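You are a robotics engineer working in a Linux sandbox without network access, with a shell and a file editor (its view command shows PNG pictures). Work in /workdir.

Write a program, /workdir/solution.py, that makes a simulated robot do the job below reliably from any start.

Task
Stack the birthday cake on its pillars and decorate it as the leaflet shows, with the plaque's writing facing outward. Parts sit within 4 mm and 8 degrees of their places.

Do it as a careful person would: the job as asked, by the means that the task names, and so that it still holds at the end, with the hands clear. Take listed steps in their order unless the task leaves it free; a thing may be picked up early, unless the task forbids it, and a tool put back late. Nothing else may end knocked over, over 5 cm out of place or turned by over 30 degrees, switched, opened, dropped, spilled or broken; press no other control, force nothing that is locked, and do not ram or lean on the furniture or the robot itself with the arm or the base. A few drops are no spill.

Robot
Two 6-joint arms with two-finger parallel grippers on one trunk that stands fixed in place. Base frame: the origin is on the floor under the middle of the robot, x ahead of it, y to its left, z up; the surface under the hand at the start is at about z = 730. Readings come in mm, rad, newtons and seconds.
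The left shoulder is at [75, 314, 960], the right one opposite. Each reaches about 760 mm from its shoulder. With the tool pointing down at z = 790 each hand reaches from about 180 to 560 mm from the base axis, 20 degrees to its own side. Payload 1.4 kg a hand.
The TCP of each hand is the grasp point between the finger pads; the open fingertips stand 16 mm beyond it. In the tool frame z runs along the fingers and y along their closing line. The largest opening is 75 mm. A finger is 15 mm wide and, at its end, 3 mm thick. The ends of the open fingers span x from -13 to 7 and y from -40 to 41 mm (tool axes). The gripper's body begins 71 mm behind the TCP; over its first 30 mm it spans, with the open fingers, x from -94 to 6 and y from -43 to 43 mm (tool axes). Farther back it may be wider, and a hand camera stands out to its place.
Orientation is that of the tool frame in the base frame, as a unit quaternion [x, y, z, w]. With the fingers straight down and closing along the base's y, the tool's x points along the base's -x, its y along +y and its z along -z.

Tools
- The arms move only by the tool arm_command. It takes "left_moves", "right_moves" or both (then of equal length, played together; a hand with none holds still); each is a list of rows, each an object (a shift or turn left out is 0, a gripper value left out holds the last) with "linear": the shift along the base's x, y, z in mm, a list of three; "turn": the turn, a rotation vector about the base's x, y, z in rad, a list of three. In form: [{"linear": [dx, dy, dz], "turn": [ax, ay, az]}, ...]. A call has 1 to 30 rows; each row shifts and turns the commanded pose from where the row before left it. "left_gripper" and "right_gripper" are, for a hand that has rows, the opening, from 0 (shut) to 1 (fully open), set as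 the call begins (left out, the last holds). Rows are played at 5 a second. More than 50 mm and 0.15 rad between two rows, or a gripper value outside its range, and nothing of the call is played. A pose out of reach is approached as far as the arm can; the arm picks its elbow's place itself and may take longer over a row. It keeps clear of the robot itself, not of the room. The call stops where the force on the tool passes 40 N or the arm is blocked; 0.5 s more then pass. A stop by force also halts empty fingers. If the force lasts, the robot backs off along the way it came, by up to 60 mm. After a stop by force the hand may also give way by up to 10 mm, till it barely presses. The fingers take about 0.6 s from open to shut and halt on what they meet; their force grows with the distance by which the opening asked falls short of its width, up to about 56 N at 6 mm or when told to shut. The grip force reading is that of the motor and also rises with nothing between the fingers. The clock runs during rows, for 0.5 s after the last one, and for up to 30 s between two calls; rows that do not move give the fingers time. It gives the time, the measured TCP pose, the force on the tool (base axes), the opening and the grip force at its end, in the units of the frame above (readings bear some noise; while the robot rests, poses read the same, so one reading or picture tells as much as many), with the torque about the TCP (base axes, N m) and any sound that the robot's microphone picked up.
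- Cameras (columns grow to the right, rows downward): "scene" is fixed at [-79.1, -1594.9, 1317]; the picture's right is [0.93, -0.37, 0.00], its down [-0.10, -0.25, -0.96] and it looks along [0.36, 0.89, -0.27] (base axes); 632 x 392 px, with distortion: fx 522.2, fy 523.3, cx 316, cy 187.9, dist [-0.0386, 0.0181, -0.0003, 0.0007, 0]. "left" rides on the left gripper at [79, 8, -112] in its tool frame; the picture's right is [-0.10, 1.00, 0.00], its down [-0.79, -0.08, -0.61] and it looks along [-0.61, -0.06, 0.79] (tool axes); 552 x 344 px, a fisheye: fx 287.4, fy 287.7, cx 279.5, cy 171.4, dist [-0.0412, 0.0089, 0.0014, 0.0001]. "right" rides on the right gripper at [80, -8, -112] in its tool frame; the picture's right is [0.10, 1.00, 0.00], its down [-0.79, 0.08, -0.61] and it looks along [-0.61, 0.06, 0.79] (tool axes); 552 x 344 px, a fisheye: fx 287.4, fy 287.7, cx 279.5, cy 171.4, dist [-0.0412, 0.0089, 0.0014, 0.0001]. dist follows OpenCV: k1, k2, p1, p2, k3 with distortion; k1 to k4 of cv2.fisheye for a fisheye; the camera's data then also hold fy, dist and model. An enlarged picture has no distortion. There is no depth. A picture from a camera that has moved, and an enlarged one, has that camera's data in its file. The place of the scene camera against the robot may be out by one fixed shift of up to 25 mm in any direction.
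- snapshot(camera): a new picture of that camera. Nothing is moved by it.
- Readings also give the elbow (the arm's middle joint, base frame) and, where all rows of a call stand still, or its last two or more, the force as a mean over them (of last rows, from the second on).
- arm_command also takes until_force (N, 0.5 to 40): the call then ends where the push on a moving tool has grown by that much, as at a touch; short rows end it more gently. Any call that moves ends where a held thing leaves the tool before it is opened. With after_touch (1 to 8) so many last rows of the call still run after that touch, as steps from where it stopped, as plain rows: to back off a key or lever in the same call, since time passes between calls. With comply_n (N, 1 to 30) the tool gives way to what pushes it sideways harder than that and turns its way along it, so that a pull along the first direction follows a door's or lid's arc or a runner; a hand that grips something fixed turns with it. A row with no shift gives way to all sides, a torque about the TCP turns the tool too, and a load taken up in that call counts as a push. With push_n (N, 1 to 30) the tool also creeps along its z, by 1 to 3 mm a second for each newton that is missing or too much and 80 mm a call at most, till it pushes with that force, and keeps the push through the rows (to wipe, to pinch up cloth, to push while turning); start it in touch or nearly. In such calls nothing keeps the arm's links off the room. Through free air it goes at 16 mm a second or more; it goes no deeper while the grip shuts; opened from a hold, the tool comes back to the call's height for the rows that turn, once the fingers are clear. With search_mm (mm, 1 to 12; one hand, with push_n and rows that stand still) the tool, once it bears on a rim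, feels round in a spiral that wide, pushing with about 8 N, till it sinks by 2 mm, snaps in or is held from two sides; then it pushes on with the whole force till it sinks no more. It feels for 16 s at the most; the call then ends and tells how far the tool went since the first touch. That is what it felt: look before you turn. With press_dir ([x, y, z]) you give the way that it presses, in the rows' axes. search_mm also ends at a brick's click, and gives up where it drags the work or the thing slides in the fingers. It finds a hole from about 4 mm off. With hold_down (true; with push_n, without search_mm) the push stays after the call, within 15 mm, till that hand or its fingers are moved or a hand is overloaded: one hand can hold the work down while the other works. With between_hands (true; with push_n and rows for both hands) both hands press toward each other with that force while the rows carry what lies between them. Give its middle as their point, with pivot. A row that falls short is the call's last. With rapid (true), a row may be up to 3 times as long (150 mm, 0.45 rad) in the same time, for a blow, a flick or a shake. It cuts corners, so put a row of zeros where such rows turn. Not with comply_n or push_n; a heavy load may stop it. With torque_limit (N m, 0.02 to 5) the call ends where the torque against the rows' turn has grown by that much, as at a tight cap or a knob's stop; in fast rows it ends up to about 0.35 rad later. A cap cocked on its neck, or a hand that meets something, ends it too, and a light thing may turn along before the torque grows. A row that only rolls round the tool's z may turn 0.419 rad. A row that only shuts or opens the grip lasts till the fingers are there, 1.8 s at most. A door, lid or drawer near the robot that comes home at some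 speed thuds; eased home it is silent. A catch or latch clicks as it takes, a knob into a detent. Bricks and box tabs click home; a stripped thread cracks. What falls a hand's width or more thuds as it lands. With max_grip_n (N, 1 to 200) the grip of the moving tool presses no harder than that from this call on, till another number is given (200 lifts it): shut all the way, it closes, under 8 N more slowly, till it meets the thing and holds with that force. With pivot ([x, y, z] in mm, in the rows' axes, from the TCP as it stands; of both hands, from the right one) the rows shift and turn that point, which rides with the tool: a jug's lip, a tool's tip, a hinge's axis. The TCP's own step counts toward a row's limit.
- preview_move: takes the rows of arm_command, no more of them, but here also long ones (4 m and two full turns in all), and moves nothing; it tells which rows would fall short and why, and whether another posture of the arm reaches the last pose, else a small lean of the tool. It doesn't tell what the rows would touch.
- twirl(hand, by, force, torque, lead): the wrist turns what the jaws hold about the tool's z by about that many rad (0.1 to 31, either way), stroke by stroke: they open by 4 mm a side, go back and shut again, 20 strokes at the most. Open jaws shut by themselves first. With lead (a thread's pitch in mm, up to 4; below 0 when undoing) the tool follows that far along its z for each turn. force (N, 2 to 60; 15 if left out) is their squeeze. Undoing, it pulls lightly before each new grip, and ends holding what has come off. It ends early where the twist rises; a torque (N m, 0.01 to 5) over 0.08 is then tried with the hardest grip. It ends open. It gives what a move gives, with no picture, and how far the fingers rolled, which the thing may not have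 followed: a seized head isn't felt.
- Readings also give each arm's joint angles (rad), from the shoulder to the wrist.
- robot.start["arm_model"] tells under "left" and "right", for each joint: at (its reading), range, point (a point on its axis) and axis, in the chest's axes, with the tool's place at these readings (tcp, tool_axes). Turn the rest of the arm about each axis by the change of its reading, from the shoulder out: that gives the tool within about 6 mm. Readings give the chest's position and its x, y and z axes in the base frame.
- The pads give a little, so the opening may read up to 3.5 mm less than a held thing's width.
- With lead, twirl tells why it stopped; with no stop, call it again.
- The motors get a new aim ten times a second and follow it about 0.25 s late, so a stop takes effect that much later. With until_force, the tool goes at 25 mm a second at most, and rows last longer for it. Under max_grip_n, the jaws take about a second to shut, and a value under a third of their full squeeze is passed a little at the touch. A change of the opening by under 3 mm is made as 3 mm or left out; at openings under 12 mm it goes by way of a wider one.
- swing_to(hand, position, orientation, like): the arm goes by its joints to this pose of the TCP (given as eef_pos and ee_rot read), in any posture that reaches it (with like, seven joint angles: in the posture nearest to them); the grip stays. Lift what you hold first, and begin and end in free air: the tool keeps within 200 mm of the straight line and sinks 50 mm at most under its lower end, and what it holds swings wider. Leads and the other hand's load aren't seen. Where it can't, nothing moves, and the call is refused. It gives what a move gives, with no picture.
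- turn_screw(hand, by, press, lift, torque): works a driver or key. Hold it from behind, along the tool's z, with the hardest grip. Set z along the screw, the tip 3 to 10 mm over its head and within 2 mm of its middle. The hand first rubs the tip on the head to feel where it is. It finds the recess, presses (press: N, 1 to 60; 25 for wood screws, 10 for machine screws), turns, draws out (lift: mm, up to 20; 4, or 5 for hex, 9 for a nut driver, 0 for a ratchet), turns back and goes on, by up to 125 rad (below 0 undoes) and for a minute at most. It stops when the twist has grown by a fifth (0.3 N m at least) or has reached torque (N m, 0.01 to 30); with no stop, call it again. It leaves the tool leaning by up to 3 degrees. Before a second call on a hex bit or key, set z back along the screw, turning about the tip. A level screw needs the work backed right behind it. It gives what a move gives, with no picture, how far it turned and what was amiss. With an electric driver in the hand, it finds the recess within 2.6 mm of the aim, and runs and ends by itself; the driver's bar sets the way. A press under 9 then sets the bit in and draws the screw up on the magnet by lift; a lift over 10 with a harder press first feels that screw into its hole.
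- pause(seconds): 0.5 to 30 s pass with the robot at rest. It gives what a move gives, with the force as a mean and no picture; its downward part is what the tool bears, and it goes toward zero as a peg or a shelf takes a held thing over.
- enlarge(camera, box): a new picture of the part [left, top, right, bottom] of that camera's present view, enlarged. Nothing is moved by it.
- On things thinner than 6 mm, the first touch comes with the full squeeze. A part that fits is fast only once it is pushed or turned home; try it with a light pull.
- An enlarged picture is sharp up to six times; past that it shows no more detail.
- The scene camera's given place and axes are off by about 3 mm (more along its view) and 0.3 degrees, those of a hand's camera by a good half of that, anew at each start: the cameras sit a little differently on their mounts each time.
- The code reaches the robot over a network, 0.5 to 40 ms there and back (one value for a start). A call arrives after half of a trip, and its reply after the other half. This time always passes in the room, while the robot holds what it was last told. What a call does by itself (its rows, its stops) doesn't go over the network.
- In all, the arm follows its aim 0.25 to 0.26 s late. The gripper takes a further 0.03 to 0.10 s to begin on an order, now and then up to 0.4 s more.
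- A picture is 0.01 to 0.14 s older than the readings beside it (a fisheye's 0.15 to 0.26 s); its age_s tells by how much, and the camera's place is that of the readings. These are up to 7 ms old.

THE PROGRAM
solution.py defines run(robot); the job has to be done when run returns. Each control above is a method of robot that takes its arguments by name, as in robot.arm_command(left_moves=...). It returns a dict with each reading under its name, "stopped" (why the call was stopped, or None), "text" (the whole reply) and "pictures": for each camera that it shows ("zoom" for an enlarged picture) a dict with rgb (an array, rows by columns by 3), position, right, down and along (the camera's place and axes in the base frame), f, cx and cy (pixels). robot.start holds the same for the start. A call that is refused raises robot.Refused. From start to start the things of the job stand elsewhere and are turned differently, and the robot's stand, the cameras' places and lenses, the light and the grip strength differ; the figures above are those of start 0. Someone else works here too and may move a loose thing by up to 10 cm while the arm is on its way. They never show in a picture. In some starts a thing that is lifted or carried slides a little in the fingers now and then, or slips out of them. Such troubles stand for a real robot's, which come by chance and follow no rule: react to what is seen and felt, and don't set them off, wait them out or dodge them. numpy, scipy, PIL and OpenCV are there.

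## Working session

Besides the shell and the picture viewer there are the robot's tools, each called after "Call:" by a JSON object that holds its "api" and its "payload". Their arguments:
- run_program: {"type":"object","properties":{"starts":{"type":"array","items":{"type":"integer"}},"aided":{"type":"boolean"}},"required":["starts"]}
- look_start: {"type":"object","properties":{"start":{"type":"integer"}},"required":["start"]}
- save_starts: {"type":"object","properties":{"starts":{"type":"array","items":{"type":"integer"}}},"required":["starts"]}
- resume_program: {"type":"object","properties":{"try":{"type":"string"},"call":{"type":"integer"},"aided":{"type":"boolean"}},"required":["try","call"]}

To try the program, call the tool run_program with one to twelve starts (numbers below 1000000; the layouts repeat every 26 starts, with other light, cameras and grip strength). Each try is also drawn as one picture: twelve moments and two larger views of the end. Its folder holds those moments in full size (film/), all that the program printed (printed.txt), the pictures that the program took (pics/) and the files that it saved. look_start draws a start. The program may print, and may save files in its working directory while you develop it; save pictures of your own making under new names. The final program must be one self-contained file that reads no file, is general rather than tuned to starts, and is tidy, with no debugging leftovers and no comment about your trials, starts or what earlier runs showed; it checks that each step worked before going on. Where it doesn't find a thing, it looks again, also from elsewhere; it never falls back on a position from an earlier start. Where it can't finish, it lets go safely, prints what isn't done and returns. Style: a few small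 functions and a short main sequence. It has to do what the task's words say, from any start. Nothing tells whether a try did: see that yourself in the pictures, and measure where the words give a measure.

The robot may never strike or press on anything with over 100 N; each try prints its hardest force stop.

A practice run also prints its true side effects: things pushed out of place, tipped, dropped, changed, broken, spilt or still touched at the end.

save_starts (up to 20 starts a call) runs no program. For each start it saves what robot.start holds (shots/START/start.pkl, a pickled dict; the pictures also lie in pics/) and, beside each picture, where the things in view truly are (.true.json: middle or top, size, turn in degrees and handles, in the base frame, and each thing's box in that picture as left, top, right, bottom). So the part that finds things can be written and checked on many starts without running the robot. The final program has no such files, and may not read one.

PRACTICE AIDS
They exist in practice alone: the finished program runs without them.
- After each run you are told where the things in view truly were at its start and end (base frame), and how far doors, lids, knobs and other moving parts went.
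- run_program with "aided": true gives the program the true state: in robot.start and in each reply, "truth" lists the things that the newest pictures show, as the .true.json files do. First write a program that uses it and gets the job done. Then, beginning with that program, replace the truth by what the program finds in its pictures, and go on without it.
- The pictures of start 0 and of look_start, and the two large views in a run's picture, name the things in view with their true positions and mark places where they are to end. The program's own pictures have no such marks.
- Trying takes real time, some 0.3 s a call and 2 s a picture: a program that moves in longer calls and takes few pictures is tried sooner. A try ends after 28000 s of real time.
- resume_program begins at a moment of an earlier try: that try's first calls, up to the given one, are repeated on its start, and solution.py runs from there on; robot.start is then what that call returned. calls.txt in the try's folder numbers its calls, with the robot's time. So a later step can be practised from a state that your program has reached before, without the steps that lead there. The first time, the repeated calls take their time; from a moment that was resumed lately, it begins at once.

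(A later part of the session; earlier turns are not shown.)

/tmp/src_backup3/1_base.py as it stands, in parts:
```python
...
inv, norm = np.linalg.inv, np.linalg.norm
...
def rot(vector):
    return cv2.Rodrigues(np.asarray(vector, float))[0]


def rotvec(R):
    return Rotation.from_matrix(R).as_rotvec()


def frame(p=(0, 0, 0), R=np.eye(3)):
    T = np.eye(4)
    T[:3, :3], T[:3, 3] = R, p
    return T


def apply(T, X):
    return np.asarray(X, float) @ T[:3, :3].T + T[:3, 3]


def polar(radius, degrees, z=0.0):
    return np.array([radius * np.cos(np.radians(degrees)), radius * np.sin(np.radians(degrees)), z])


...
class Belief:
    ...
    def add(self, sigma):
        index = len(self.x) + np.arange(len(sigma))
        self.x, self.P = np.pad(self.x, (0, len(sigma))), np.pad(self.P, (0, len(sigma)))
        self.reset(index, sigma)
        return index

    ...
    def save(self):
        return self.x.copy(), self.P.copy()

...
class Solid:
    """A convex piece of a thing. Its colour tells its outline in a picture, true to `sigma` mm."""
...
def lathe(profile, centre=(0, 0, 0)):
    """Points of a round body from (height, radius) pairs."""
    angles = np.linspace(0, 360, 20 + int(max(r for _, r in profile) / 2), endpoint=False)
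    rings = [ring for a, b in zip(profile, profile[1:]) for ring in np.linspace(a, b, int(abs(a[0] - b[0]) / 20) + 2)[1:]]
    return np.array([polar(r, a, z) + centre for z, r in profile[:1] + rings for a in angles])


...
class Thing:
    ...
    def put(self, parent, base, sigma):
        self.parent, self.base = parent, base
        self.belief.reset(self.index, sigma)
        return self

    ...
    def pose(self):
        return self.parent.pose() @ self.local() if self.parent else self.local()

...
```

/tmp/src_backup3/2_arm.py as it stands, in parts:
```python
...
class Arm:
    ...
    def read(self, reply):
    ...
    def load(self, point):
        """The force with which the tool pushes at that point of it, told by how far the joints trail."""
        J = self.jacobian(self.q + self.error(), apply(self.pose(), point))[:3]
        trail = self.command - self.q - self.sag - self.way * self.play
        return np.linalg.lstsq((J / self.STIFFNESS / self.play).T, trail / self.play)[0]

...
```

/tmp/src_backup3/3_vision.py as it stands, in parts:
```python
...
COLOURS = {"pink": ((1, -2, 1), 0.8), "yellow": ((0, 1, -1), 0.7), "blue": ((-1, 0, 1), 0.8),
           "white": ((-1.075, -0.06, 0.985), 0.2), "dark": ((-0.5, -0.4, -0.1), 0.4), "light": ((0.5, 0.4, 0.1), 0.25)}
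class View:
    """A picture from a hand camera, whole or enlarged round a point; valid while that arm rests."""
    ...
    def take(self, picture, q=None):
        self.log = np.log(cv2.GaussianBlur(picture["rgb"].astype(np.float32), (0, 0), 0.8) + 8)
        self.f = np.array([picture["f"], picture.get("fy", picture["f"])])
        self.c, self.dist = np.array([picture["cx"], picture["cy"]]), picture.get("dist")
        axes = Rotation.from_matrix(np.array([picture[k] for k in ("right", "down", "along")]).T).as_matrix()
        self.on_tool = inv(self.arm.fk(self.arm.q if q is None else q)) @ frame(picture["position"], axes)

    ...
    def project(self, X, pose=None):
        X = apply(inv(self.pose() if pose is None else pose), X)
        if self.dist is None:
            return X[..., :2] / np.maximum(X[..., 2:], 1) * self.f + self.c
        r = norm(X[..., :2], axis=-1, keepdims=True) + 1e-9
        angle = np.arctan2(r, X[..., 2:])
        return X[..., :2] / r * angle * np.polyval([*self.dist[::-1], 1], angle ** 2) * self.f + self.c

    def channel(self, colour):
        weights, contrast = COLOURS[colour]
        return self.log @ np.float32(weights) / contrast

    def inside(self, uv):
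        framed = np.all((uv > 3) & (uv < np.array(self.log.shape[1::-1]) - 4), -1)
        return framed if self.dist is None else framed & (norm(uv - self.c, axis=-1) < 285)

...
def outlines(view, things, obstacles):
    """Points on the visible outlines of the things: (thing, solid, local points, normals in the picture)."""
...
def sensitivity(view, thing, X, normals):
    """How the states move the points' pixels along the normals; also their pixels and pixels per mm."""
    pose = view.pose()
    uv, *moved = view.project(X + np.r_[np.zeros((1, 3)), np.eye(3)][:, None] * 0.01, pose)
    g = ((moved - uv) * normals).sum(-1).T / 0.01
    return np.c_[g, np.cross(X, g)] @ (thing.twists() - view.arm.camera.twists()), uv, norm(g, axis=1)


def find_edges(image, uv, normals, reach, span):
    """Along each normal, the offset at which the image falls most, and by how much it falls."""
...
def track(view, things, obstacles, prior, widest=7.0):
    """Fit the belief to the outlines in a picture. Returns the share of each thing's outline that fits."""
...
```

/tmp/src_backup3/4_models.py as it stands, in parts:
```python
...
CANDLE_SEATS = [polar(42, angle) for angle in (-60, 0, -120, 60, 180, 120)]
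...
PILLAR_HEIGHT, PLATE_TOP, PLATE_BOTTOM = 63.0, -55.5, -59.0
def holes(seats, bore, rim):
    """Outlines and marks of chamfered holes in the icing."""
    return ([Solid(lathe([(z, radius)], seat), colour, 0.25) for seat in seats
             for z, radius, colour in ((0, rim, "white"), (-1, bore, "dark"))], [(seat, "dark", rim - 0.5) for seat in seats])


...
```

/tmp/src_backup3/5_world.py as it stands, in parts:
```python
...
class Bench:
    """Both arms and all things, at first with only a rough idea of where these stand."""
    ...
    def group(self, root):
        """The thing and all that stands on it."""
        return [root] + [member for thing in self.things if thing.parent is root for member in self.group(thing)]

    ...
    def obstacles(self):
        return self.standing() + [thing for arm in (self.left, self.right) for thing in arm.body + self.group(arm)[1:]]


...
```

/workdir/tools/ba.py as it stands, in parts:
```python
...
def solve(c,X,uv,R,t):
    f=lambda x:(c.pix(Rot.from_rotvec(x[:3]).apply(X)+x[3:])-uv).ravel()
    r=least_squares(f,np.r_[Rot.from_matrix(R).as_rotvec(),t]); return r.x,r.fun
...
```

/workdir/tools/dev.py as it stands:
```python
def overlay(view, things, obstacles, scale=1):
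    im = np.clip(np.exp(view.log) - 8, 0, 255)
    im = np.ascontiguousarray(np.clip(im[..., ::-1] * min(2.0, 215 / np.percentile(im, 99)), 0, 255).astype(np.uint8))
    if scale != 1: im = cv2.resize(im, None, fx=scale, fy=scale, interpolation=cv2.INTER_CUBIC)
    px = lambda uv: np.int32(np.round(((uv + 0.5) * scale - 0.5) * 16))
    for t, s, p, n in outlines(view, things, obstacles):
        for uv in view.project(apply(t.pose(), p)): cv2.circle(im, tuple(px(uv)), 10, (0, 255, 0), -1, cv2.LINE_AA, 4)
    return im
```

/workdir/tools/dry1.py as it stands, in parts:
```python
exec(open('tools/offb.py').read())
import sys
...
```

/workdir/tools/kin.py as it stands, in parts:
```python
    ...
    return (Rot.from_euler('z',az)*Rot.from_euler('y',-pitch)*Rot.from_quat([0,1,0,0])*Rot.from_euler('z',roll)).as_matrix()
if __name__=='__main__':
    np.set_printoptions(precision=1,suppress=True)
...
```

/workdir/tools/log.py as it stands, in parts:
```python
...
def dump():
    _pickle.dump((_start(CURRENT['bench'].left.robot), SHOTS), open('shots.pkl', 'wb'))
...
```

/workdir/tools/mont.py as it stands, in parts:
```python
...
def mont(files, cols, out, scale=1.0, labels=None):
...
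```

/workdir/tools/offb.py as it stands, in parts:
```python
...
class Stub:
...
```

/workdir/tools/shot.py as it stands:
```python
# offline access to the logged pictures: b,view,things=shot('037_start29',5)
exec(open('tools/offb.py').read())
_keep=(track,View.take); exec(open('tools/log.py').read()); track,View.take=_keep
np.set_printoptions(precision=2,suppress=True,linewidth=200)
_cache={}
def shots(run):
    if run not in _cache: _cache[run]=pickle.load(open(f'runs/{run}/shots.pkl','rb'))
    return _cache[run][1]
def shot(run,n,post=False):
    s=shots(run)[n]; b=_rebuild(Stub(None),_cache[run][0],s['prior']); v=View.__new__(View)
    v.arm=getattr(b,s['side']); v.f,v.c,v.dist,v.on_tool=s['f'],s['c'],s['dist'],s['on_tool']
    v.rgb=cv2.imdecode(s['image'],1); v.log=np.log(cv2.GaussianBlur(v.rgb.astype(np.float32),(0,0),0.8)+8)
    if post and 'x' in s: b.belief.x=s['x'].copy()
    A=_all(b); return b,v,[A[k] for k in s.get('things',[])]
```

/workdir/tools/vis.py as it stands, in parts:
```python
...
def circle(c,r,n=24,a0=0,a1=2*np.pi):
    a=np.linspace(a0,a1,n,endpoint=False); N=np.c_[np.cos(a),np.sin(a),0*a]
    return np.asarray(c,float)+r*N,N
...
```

View /tmp/m.png

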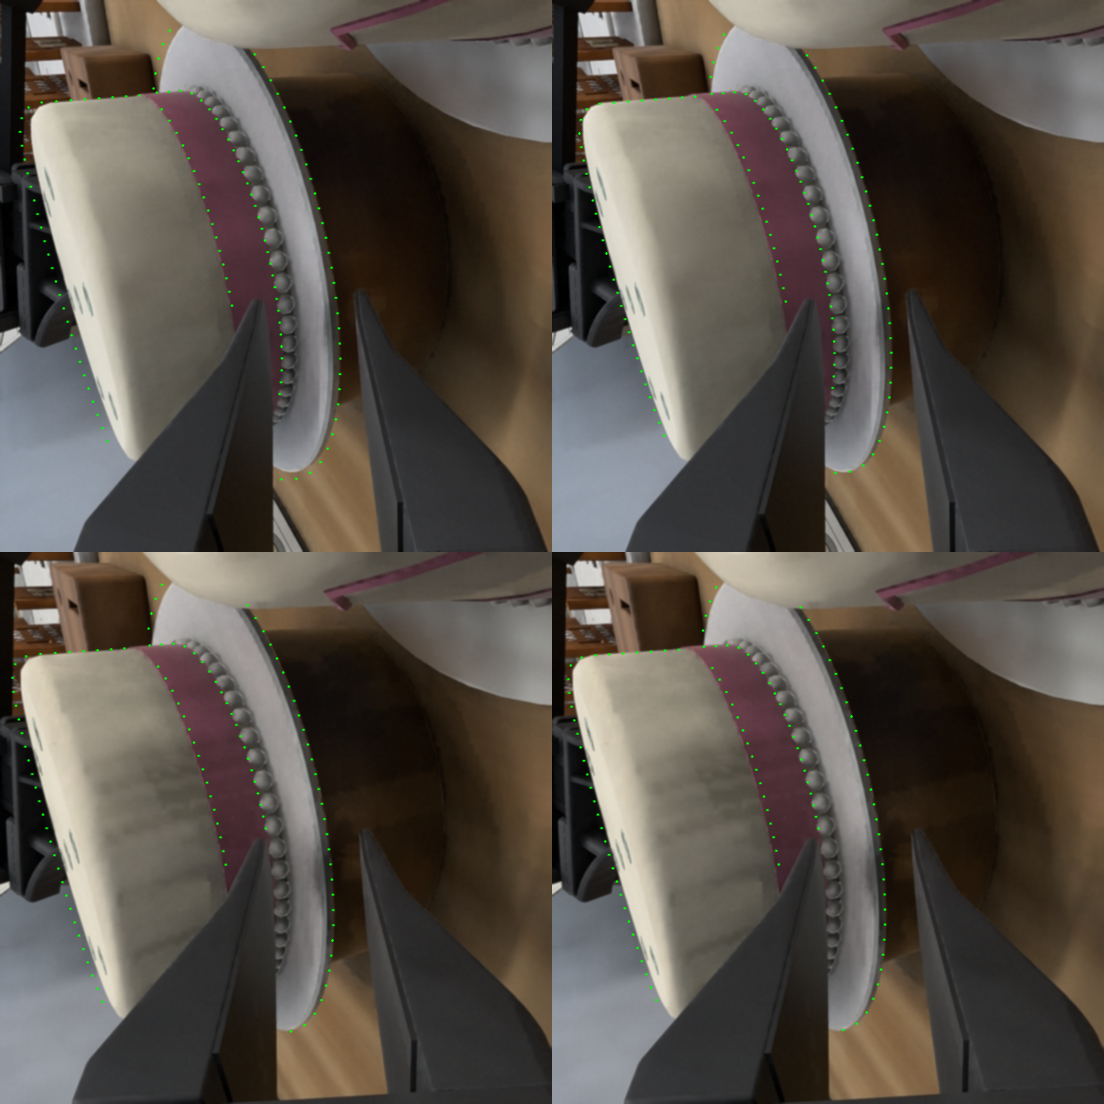

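```bash
cd /workdir; cat > /tmp/a2.py <<'E'
exec(open('tools/shot.py').read())
ims=[]
for run,n in (('043_start60',121),('043_start60',117),('043_start60',0),('043_start60',4),('043_start60',40),('043_start60',7)):
    b,v,th=shot(run,n,True); a=v.arm; b.belief.x[a.camera.index]=0
    im=np.ascontiguousarray(np.clip((v.rgb[...,::-1]/255.)**0.55*255,0,255).astype(np.uint8))
    for t in a.body[:2]:
        for uv in v.project(apply(t.pose(),t.solids[0].points)): cv2.circle(im,tuple(np.int32(uv.round())),1,(0,0,255),-1)
    print(a.side,a.width,v.f,v.rgb.shape); ims.append(im)
mont(ims,3,'/tmp/m.png',0.9)
E
python3 /tmp/a2.py; ls shots | head -40 | tr '\n' ' '; python3 -c "
import json
for t in json.load(open('shots/3/pics/000_scene.true.json'))['things'][:3]: print(t)"
```

```text
left 23.8 [572.6 572.6] (552, 552, 3)
right 23.9 [497.3 497.3] (552, 552, 3)
left 75.0 [287.4 287.7] (344, 552, 3)
right 75.0 [287.4 287.7] (344, 552, 3)
right 44.8 [583.3 583.3] (552, 552, 3)
right 45.0 [571.2 571.2] (552, 552, 3)
0 1 10 11 12 13 14 15 16 17 18 19 2 20 21 22 23 24 25 3 4 5 6 7 8 9 {'name': 'large cake tier', 'centre': [610.0, -39.0, 775.0], 'size': [280.0, 280.0, 90.0], 'yaw': -87.0, 'tilt': 0, 'foot_top_z': [730.0, 820.0], 'box': [265, 162, 395, 243]}
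{'name': 'small cake tier', 'centre': [564.0, -293.0, 807.0], 'size': [168.0, 168.0, 74.0], 'yaw': -94.0, 'tilt': 0, 'foot_top_z': [770.0, 844.0], 'box': [294, 204, 396, 278]}
{'name': 'pink sugar rose', 'centre': [510.0, 382.0, 760.0], 'size': [32.0, 32.0, 44.0], 'yaw': -91.0, 'tilt': 0, 'foot_top_z': [738.0, 783.0], 'box': [253, 145, 264, 152]}
```

View /tmp/m.png

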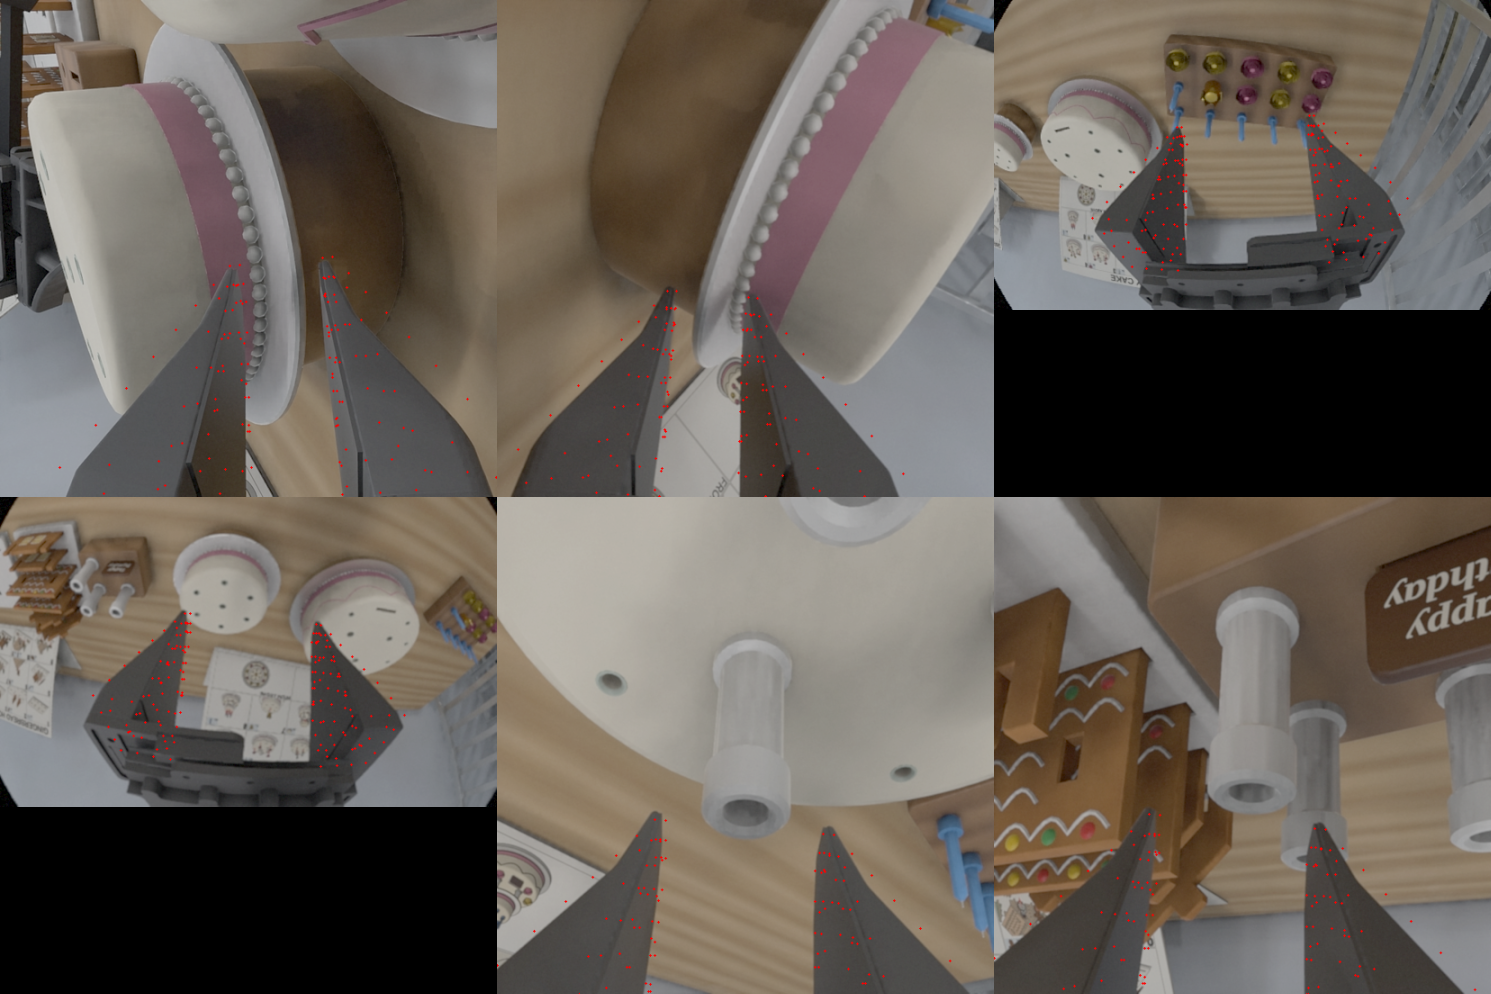

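```bash
cd /workdir; cat > /tmp/fing.py <<'E'
exec(open('tools/shot.py').read())
from scipy.optimize import least_squares
import os
data=[]
for st in (55,57,60,63,65,70,72,76):
    run=f'043_start{st}'; S=shots(run); cnt={}
    for n,s in enumerate(S):
        a=s['prior']['arms'][0 if s['side']=='left' else 1]; w=a['width']
        key=(s['side'],min((24,45,48,72,75),key=lambda v:abs(v-w)))
        if abs(w-key[1])>0.7 or cnt.get(key,0)>=3 or (n%2 and key[1] in(45,48)): continue
        b,v,th=shot(run,n,True); arm=v.arm; b.belief.x[arm.camera.index]=0
        uv=v.project(apply(arm.pose(),[[0,w/2,16],[0,-w/2,16],[0,w/2,-3],[0,-w/2,-3]]))
        if not v.inside(uv).all() or len(b.group(arm))>1: continue
        cnt[key]=cnt.get(key,0)+1
        data.append(dict(cam=(st,s['side']),w=w,f=v.f,c=v.c,dist=v.dist,on_tool=v.on_tool,rgb=v.rgb))
    del _cache[run]
for st in range(26):
    d=pickle.load(open(f'shots/{st}/start.pkl','rb')); b=Bench(Stub(d))
    for arm in (b.left,b.right):
        v=View.__new__(View); v.arm=arm; v.take(d['pictures'][arm.side],arm.q)
        data.append(dict(cam=(st,arm.side),w=arm.width,f=v.f,c=v.c,dist=v.dist,on_tool=v.on_tool,rgb=d['pictures'][arm.side]['rgb']))
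pickle.dump(data,open('/tmp/fing.pkl','wb')); print(len(data))
ims=[]
for d in data[:60:4]:
    v=View.__new__(View); v.f,v.c,v.dist=d['f'],d['c'],d['dist']
    # resample about the tip of the +y finger
    for sg in (1,):
        g=np.linspace(-16,16,260); R=d['on_tool'][:3,:3]
        X=np.array([0,sg*d['w']/2,8])+g[None,:,None]*np.array([0,1,0])+g[:,None,None]*np.array([-0.85,0,-0.53])
        uv=v.project(X,d['on_tool']).astype(np.float32)
        ims.append(np.ascontiguousarray(np.clip((cv2.remap(d['rgb'],uv[...,0],uv[...,1],cv2.INTER_CUBIC)[...,::-1]/255.)**0.55*255,0,255).astype(np.uint8)))
mont(ims,5,'/tmp/m.png',1,[f"{d['cam'][1][0]}{d['w']:.0f}" for d in data[:60:4]])
E
python3 /tmp/fing.py
```

```text
208
```

View /tmp/m.png

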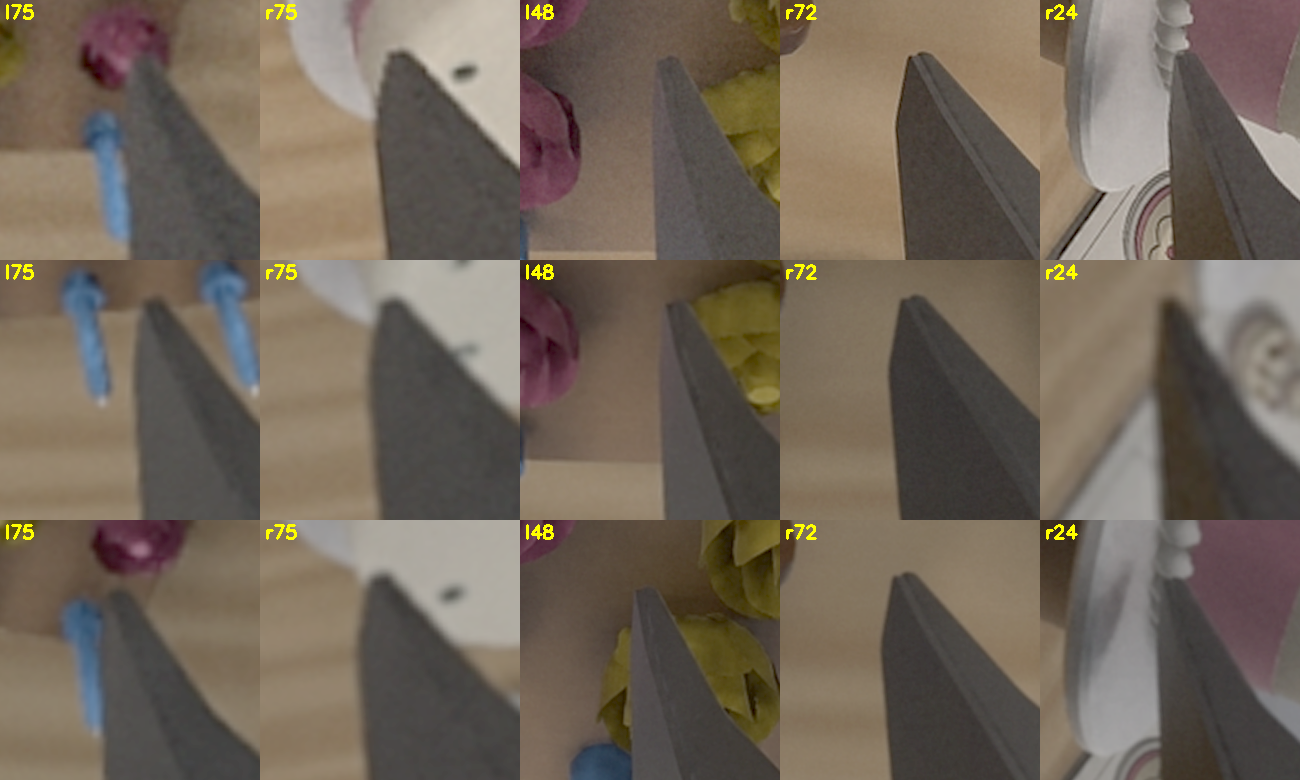

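```bash
cd /workdir; cat > /tmp/fing2.py <<'E'
exec(open('tools/offb.py').read())
from scipy.optimize import least_squares
data=pickle.load(open('/tmp/fing.pkl','rb'))
cams=sorted({d['cam'] for d in data})
def edges(p,sg,w):
    x0,x1,t,x0k,x1k,tk,y0,zt,z0=p
    A,B,C,D,E=np.array([[x0k,y0,-2],[x0,y0,z0],[x1,y0,zt],[x1,t,zt],[x1k,tk,-2]])
    P=[];Dd=[]
    for a,b,ss in ((A,B,np.linspace(.1,.9,6)),(B,C,np.linspace(.15,.85,4)),(C,D,[.5]),(D,E,np.linspace(.1,.9,7))):
        for s in ss: P.append(a+s*(b-a)); Dd.append(b-a)
    P=np.array(P)+[0,w/2,0]; Dd=np.array(Dd)
    return P*[1,sg,1],Dd*[1,sg,1]
V=[]
for d in data:
    v=View.__new__(View); v.f,v.c,v.dist=d['f'],d['c'],d['dist']; v.log=np.log(cv2.GaussianBlur(d['rgb'].astype(np.float32),(0,0),0.8)+8); v.im=v.channel('dark'); del v.log; V.append(v)
def proj(k,p,c):
    d,v=data[k],V[k]; pose=frame(c[:3],rot(c[3:]))@d['on_tool']; U=[];N=[]
    for sg in (1,-1):
        P,Dd=edges(p,sg,d['w']); uv=v.project(P,pose); t=v.project(P+0.001*Dd,pose)-uv; t/=norm(t,axis=1)[:,None]
        U.append(uv); N.append(sg*t@np.array([[0,-1],[1,0]]))
    return np.concatenate(U),np.concatenate(N)
p=np.array([-7,3.,2,-16,4,8,0,16,16]); C={c:np.zeros(6) for c in cams}
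sig=np.array([2.0]*3+[0.003]*3)
for it,reach in enumerate([4,3,2.5,2,1.5,1.2,1,1]):
    obs=[]
    for k,d in enumerate(data):
        uv,n=proj(k,p,C[d['cam']]); sc=d['f'][0]/155; r=np.full(len(uv),reach*sc+1)
        off,fall=find_edges(V[k].im,uv,n,r,np.maximum(1.2,r/12))
        obs.append((uv+off[:,None]*n,n,np.clip(4*fall-0.5,0,1)/(1+(2.5*off/r)**2)**2/np.hypot(0.2*sc,0.3)**2))
    npar=len(p); H=np.zeros((npar+6*len(cams),)*2); g=np.zeros(len(H)); res=[]
    for k,d in enumerate(data):
        c=C[d['cam']]; tgt,n,w=obs[k]; f=lambda p,c:((proj(k,p,c)[0]-tgt)*n).sum(1); r=f(p,c)
        J=np.array([(f(p+1e-3*e,c)-r)/1e-3 for e in np.eye(npar)]+[(f(p,c+1e-5*e)-r)/1e-5 for e in np.eye(6)]).T
        idx=np.r_[:npar,npar+6*cams.index(d['cam'])+np.arange(6)]; w=w*0.3
        H[np.ix_(idx,idx)]+=J.T*w@J; g[idx]-=J.T@(w*r); res.append((r/(d['f'][0]/155))[w>0.3*w.max()] if w.max()>0 else [])
    for j,c in enumerate(cams):
        idx=npar+6*j+np.arange(6); H[idx,idx]+=1/sig**2; g[idx]-=C[c]/sig**2
    p0=np.array([-7,3.,2,-16,4,8,0,16,16]); ps=np.array([4,4,2,4,4,4,0.01,3,3]); H[np.arange(npar),np.arange(npar)]+=1/ps**2; g[:npar]-=(p-p0)/ps**2
    dx=np.linalg.solve(H,g); p=p+dx[:npar]
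    for j,c in enumerate(cams): C[c]=C[c]+dx[npar+6*j:npar+6*j+6]
    print(p,np.std(np.concatenate(res)))
print(np.sqrt(np.diag(inv(H)))[:npar])
A=np.array([C[c] for c in cams]); Rv=np.array([[0,1,0],[-.79,0,-.61],[-.61,0,.79]])
print('mean',A.mean(0),'sd cam axes',(A[:,:3]@Rv.T).std(0))
for c in cams:
    if c[0]>30: print(c,C[c][:3],np.degrees(C[c][3:]))
pickle.dump((p,C),open('/tmp/fingfit.pkl','wb'))
E
time python3 /tmp/fing2.py
```

```text
[ -5.23   5.34   2.37 -18.22   6.41   5.34   0.01  14.6   15.03] 0.9066368477460871
[ -4.53   6.56   2.33 -19.07   6.84   5.36   0.02  14.61  14.84] 0.5354057356868391
[ -4.32   6.74   2.41 -19.11   6.81   5.41   0.02  14.56  14.84] 0.36354607696867336
[ -4.2    6.8    2.42 -19.07   6.84   5.38   0.02  14.49  14.84] 0.3128733938619075
[ -4.13   6.83   2.41 -19.01   6.87   5.36   0.01  14.46  14.82] 0.27018737484336286
[ -4.08   6.84   2.41 -18.98   6.89   5.34   0.01  14.45  14.81] 0.2383315028213465
[ -4.06   6.85   2.41 -18.96   6.89   5.33   0.    14.45  14.81] 0.21688664435814445
[ -4.05   6.85   2.41 -18.95   6.9    5.33   0.    14.46  14.81] 0.21536993397031023
[0.29 0.25 0.04 0.35 0.28 0.12 0.01 0.27 0.27]
mean [-0.02  0.27  0.01 -0.   -0.   -0.  ] sd cam axes [1.26 1.12 1.82]
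(55, 'left') [ 0.84 -1.22 -0.45] [-0.04 -0.02 -0.19]
(55, 'right') [ 0.07 -1.06 -1.36] [-0.07  0.03 -0.2 ]
(57, 'left') [-1.75 -2.12 -0.9 ] [-0.06 -0.01 -0.13]
(57, 'right') [-3.42  1.37  1.51] [0.12 0.01 0.12]
(60, 'left') [ 3.31  1.23 -2.57] [ 0.06 -0.01 -0.2 ]
(60, 'right') [-0.15  1.22 -0.15] [-0.1   0.02 -0.18]
(63, 'left') [-2.29  0.71 -0.19] [-0.09 -0.02 -0.34]
(63, 'right') [ 2.56 -0.   -3.24] [-0.08  0.02  0.12]
(65, 'left') [-1.12  1.48  0.9 ] [-0.11 -0.03 -0.22]
(65, 'right') [ 1.61  0.8  -1.91] [0.11 0.01 0.24]
(70, 'left') [ 0.06 -2.31  0.31] [-0.02  0.    0.01]
(70, 'right') [-0.39  1.68 -1.52] [-0.    0.01 -0.  ]
(72, 'left') [ 0.55 -1.89  0.46] [-0.02 -0.02 -0.28]
(72, 'right') [ 2.64 -0.31 -0.18] [0.17 0.   0.08]
(76, 'left') [-2.44 -1.09  1.89] [-0.06  0.01 -0.16]
(76, 'right') [-0.05  1.54 -1.07] [ 0.1  -0.01  0.17]
real	0m31.694s
user	0m31.190s
sys	0m0.606s
```

```bash
cd /workdir; cat > /tmp/tierfit.py <<'E'
exec(open('tools/shot.py').read())
from scipy.optimize import least_squares
p,C=pickle.load(open('/tmp/fingfit.pkl','rb'))
COLOURS['cream']=((-1,2,-1),0.8)
def model(P):
    rb,zr,rr,rp,zb,rt=P
    c,ce=holes(CANDLE_SEATS,2.8,4.0),holes([np.zeros(3)],3.5,4.7)
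    prof=[(0,rt),(-2,rt+4.4),(-6,rb),(zr,rb)]
    return [Solid(lathe(prof),"white",1.0),Solid(lathe(prof),"light",0.7),Solid(lathe([(zr,rr)]),"cream",0.3),Solid(lathe([(zr,rr),(-51,rr)])),Solid(lathe([(-51,67),(PLATE_TOP,67)])),
       Solid(lathe([(PLATE_TOP,rp),(zb,rp)]),"white",0.4)]+c[0]+ce[0]
P0=np.array([62.6,-37.5,63,84,-59,56.6])
sets={'043_start55':[129,133,136,137,140,141,142,143,144,145,146,147],'043_start63':[119,123,130,131,132,133,134,135],'043_start72':[125,129,136,137,138,139,140,141],'043_start76':[124,128,135,136,137,138,139,140],'043_start60':[117,121],'043_start57':[116,120,123,124],'043_start65':[121,125,128,129]}
items=[]
for run,ns in sets.items():
    for n in ns:
        b,v,th=shot(run,n,True); a=v.arm; T=inv(v.pose())@b.tier.pose()
        b.belief.x[a.camera.index]=C[int(run[-2:]),a.side]; b.belief.P[:]=0
        b.tier.put(None,v.pose()@T,[0]*6); b.found.add(b.tier); items.append((run,n,b,v))
    del _cache[run]
def fit(P,show=False):
    out=[];ims=[];S=model(P)
    for run,n,b,v in items:
        a=v.arm; b.tier.solids=S
        for k in range(2):
            b.tier.put(None,b.tier.pose(),[4,4,4,0.05,0.05,0.01]); f=track(v,[b.tier],b.obstacles(),b.belief.save())
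        # rim against the lower finger
        rim=apply(inv(a.pose())@b.tier.pose(),[polar(84,t,-59) for t in np.arange(0,360,0.5)])
        lo=np.sign(-a.pose()[2,1]); near=(rim[:,0]>-12)&(rim[:,0]<6.9)&(rim[:,2]<40)
        k=np.argmax(np.where(near,lo*rim[:,1],-99))
        if show: print(run,n,a.side,'fit %.2f'%f.get(b.tier,0),'gap to lower face %.1f'%(a.width/2-lo*rim[k,1]),'contact x %.1f z %.1f'%(rim[k,0],rim[k,2]),'tilt',np.degrees(rotvec(b.tier.pose()[:3,:3]))[:2],np.sqrt(np.diag(b.belief.P))[b.tier.index][:3]); ims.append(overlay(v,[b.tier],b.obstacles()))
        r=[]
        for t,s,pts,nr in outlines(v,[b.tier],b.obstacles()):
            H,uv,sc=sensitivity(v,t,apply(t.pose(),pts),nr); reach=2.5*sc+1
            off,fall=find_edges(v.channel(s.colour),uv,nr,reach,np.maximum(1.2,reach/12))
            if S.index(s)<6 and (fall>0.25).sum()>3: r.append((S.index(s),np.median((off/sc)[fall>0.25]),np.std((off/sc)[fall>0.25]),(fall>0.25).mean()))
        out+=[(a.side=='left',)+x for x in r]
    out=np.array(out)
    for side in (0,1):
        for k in (0,1,2,5): m=(out[:,0]==side)&(out[:,1]==k); print('left' if side else 'right',k,out[m,2:].mean(0))
    return ims
if __name__=='__main__':
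    ims=fit(P0,True); mont([ims[k] for k in (0,1,4,5,10,11)],3,'/tmp/m.png',0.9)
E
time python3 /tmp/tierfit.py
```

```text
043_start55 129 right fit 0.87 gap to lower face 5.1 contact x 4.2 z 0.8 tilt [1.15 0.18] [0.89 0.75 0.46]
043_start55 133 left fit 0.91 gap to lower face 5.9 contact x 0.1 z 3.7 tilt [ 0.86 -0.1 ] [0.54 1.11 0.8 ]
043_start55 136 right fit 0.96 gap to lower face -1.9 contact x -0.6 z -2.5 tilt [-2.75 -1.7 ] [1.32 1.1  0.61]
043_start55 137 left fit 0.91 gap to lower face 0.0 contact x 0.5 z 4.4 tilt [-2.   -1.45] [0.6  1.45 0.9 ]
043_start55 140 right fit 0.98 gap to lower face -0.2 contact x 3.2 z 3.3 tilt [-3.94 -0.72] [1.05 0.83 0.64]
043_start55 141 left fit 0.86 gap to lower face 0.1 contact x 3.0 z 6.4 tilt [-5.83 -1.88] [0.75 1.09 1.22]
043_start55 142 right fit 0.95 gap to lower face -0.3 contact x 2.0 z 2.9 tilt [-2.35  0.32] [2.   1.15 0.71]
043_start55 143 left fit 0.93 gap to lower face -0.5 contact x 2.2 z 1.4 tilt [-2.01 -1.38] [0.58 1.13 0.9 ]
043_start55 144 right fit 0.85 gap to lower face -0.7 contact x 1.5 z 2.9 tilt [ 3.45 -0.4 ] [1.88 1.16 0.77]
043_start55 145 left fit 0.73 gap to lower face -0.3 contact x 3.1 z 0.2 tilt [ 3.08 -0.28] [0.53 1.34 0.75]
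043_start55 146 right fit 0.83 gap to lower face -0.2 contact x 2.9 z 3.6 tilt [ 0.92 -0.7 ] [1.1  0.83 0.71]
043_start55 147 left fit 0.86 gap to lower face 0.4 contact x 1.0 z 3.0 tilt [ 0.37 -0.45] [0.66 1.54 0.94]
043_start63 119 right fit 0.94 gap to lower face 5.9 contact x 1.5 z 3.6 tilt [-0.12  1.39] [1.01 0.8  0.51]
043_start63 123 left fit 0.92 gap to lower face 4.1 contact x -8.0 z 7.6 tilt [1.01 0.24] [0.49 0.94 0.63]
043_start63 130 right fit 0.90 gap to lower face -0.4 contact x -7.3 z 1.7 tilt [-4.63  2.16] [1.3  0.99 0.84]
043_start63 131 left fit 0.87 gap to lower face 0.0 contact x -6.9 z 12.9 tilt [-7.1   1.06] [0.57 1.08 1.04]
043_start63 132 right fit 0.88 gap to lower face -0.3 contact x -7.1 z 1.1 tilt [-3.62  0.77] [1.81 1.14 0.61]
043_start63 133 left fit 0.92 gap to lower face -1.1 contact x -7.9 z 5.5 tilt [-2.26  0.22] [0.62 1.19 0.97]
043_start63 134 right fit 0.83 gap to lower face -0.6 contact x -5.4 z 0.8 tilt [1.19 3.2 ] [2.71 1.22 0.84]
043_start63 135 left fit 0.91 gap to lower face -1.3 contact x -11.5 z 4.7 tilt [1.29 3.33] [0.55 1.45 0.75]
043_start72 125 right fit 0.91 gap to lower face 6.8 contact x 2.0 z 1.9 tilt [0.45 0.6 ] [1.05 0.68 0.49]
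043_start72 129 left fit 0.91 gap to lower face 7.1 contact x -0.2 z 3.5 tilt [ 0.41 -0.68] [0.48 1.06 0.92]
043_start72 136 right fit 0.95 gap to lower face -0.1 contact x -3.6 z 6.0 tilt [-1.76  1.84] [1.14 0.81 0.51]
043_start72 137 left fit 0.93 gap to lower face 0.1 contact x -3.2 z 7.0 tilt [-4.31 -0.01] [0.59 1.03 1.1 ]
043_start72 138 right fit 0.94 gap to lower face -0.1 contact x -3.4 z 5.6 tilt [-2.72  0.88] [1.62 1.15 0.69]
043_start72 139 left fit 0.90 gap to lower face -0.8 contact x -5.1 z 3.0 tilt [-2.7   0.57] [0.49 1.24 0.85]
043_start72 140 right fit 0.94 gap to lower face -1.4 contact x -1.6 z 0.8 tilt [-1.49 -0.54] [1.53 1.41 0.62]
043_start72 141 left fit 0.90 gap to lower face 0.5 contact x -5.1 z 6.2 tilt [-0.95 -0.04] [0.5  1.47 0.95]
043_start76 124 right fit 0.88 gap to lower face 6.0 contact x -0.5 z 2.4 tilt [0.41 0.77] [1.1  0.72 0.75]
043_start76 128 left fit 0.92 gap to lower face 4.9 contact x -3.4 z 7.5 tilt [ 0.17 -0.9 ] [0.54 1.08 0.97]
043_start76 135 right fit 0.91 gap to lower face -0.1 contact x -8.8 z 5.2 tilt [-7.13  2.48] [1.19 0.95 0.58]
043_start76 136 left fit 0.92 gap to lower face 0.1 contact x -2.1 z 8.8 tilt [-8.74 -0.18] [0.71 1.08 1.19]
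043_start76 137 right fit 0.92 gap to lower face -1.2 contact x -11.8 z 3.1 tilt [-6.48  1.91] [1.16 0.83 0.8 ]
043_start76 138 left fit 0.92 gap to lower face -0.4 contact x -5.1 z 4.7 tilt [-5.03  0.74] [0.55 1.15 0.89]
043_start76 139 right fit 0.87 gap to lower face -0.6 contact x -8.1 z 4.8 tilt [-0.41  3.74] [2.29 1.28 0.83]
043_start76 140 left fit 0.88 gap to lower face -0.4 contact x -11.0 z 2.8 tilt [-0.1  3.3] [0.52 1.49 0.77]
043_start60 117 right fit 0.85 gap to lower face 7.3 contact x -0.2 z 2.4 tilt [ 1.04 -0.1 ] [1.06 0.75 0.61]
043_start60 121 left fit 0.94 gap to lower face 4.8 contact x -2.0 z 12.9 tilt [-1.11  0.92] [0.73 0.77 0.79]
043_start57 116 right fit 0.87 gap to lower face 6.9 contact x -0.9 z 3.6 tilt [0.62 0.67] [1.37 0.71 0.81]
043_start57 120 left fit 0.96 gap to lower face 8.4 contact x -3.4 z 9.7 tilt [-1.03 -0.06] [0.61 1.02 0.96]
043_start57 123 right fit 0.86 gap to lower face -5.0 contact x -12.0 z -11.4 tilt [-3.92  1.09] [1.61 1.21 0.78]
043_start57 124 left fit 0.98 gap to lower face 0.3 contact x -8.7 z 8.6 tilt [-3.18  0.16] [0.53 1.12 0.92]
043_start65 121 right fit 0.94 gap to lower face 8.6 contact x 2.2 z 2.1 tilt [0.14 0.72] [1.15 0.69 0.71]
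043_start65 125 left fit 0.92 gap to lower face 3.8 contact x -4.2 z 9.3 tilt [ 0.91 -0.46] [0.48 1.09 0.85]
043_start65 128 right fit 0.89 gap to lower face -1.5 contact x 2.8 z -4.6 tilt [-2.19 -3.86] [0.83 0.91 0.59]
043_start65 129 left fit 0.93 gap to lower face -0.3 contact x 2.5 z 10.7 tilt [-0.72 -3.94] [0.53 1.67 1.02]
right 0 [-0.05  0.27  0.86]
right 1 [0.01 0.34 0.94]
right 2 [-0.01  0.08  0.96]
right 5 [0.02 0.44 0.87]
left 0 [0.   0.17 0.91]
left 1 [0.1  0.18 1.  ]
left 2 [-0.04  0.11  0.99]
left 5 [0.05 0.67 0.88]
real	0m40.847s
user	1m5.592s
sys	0m0.934s
```

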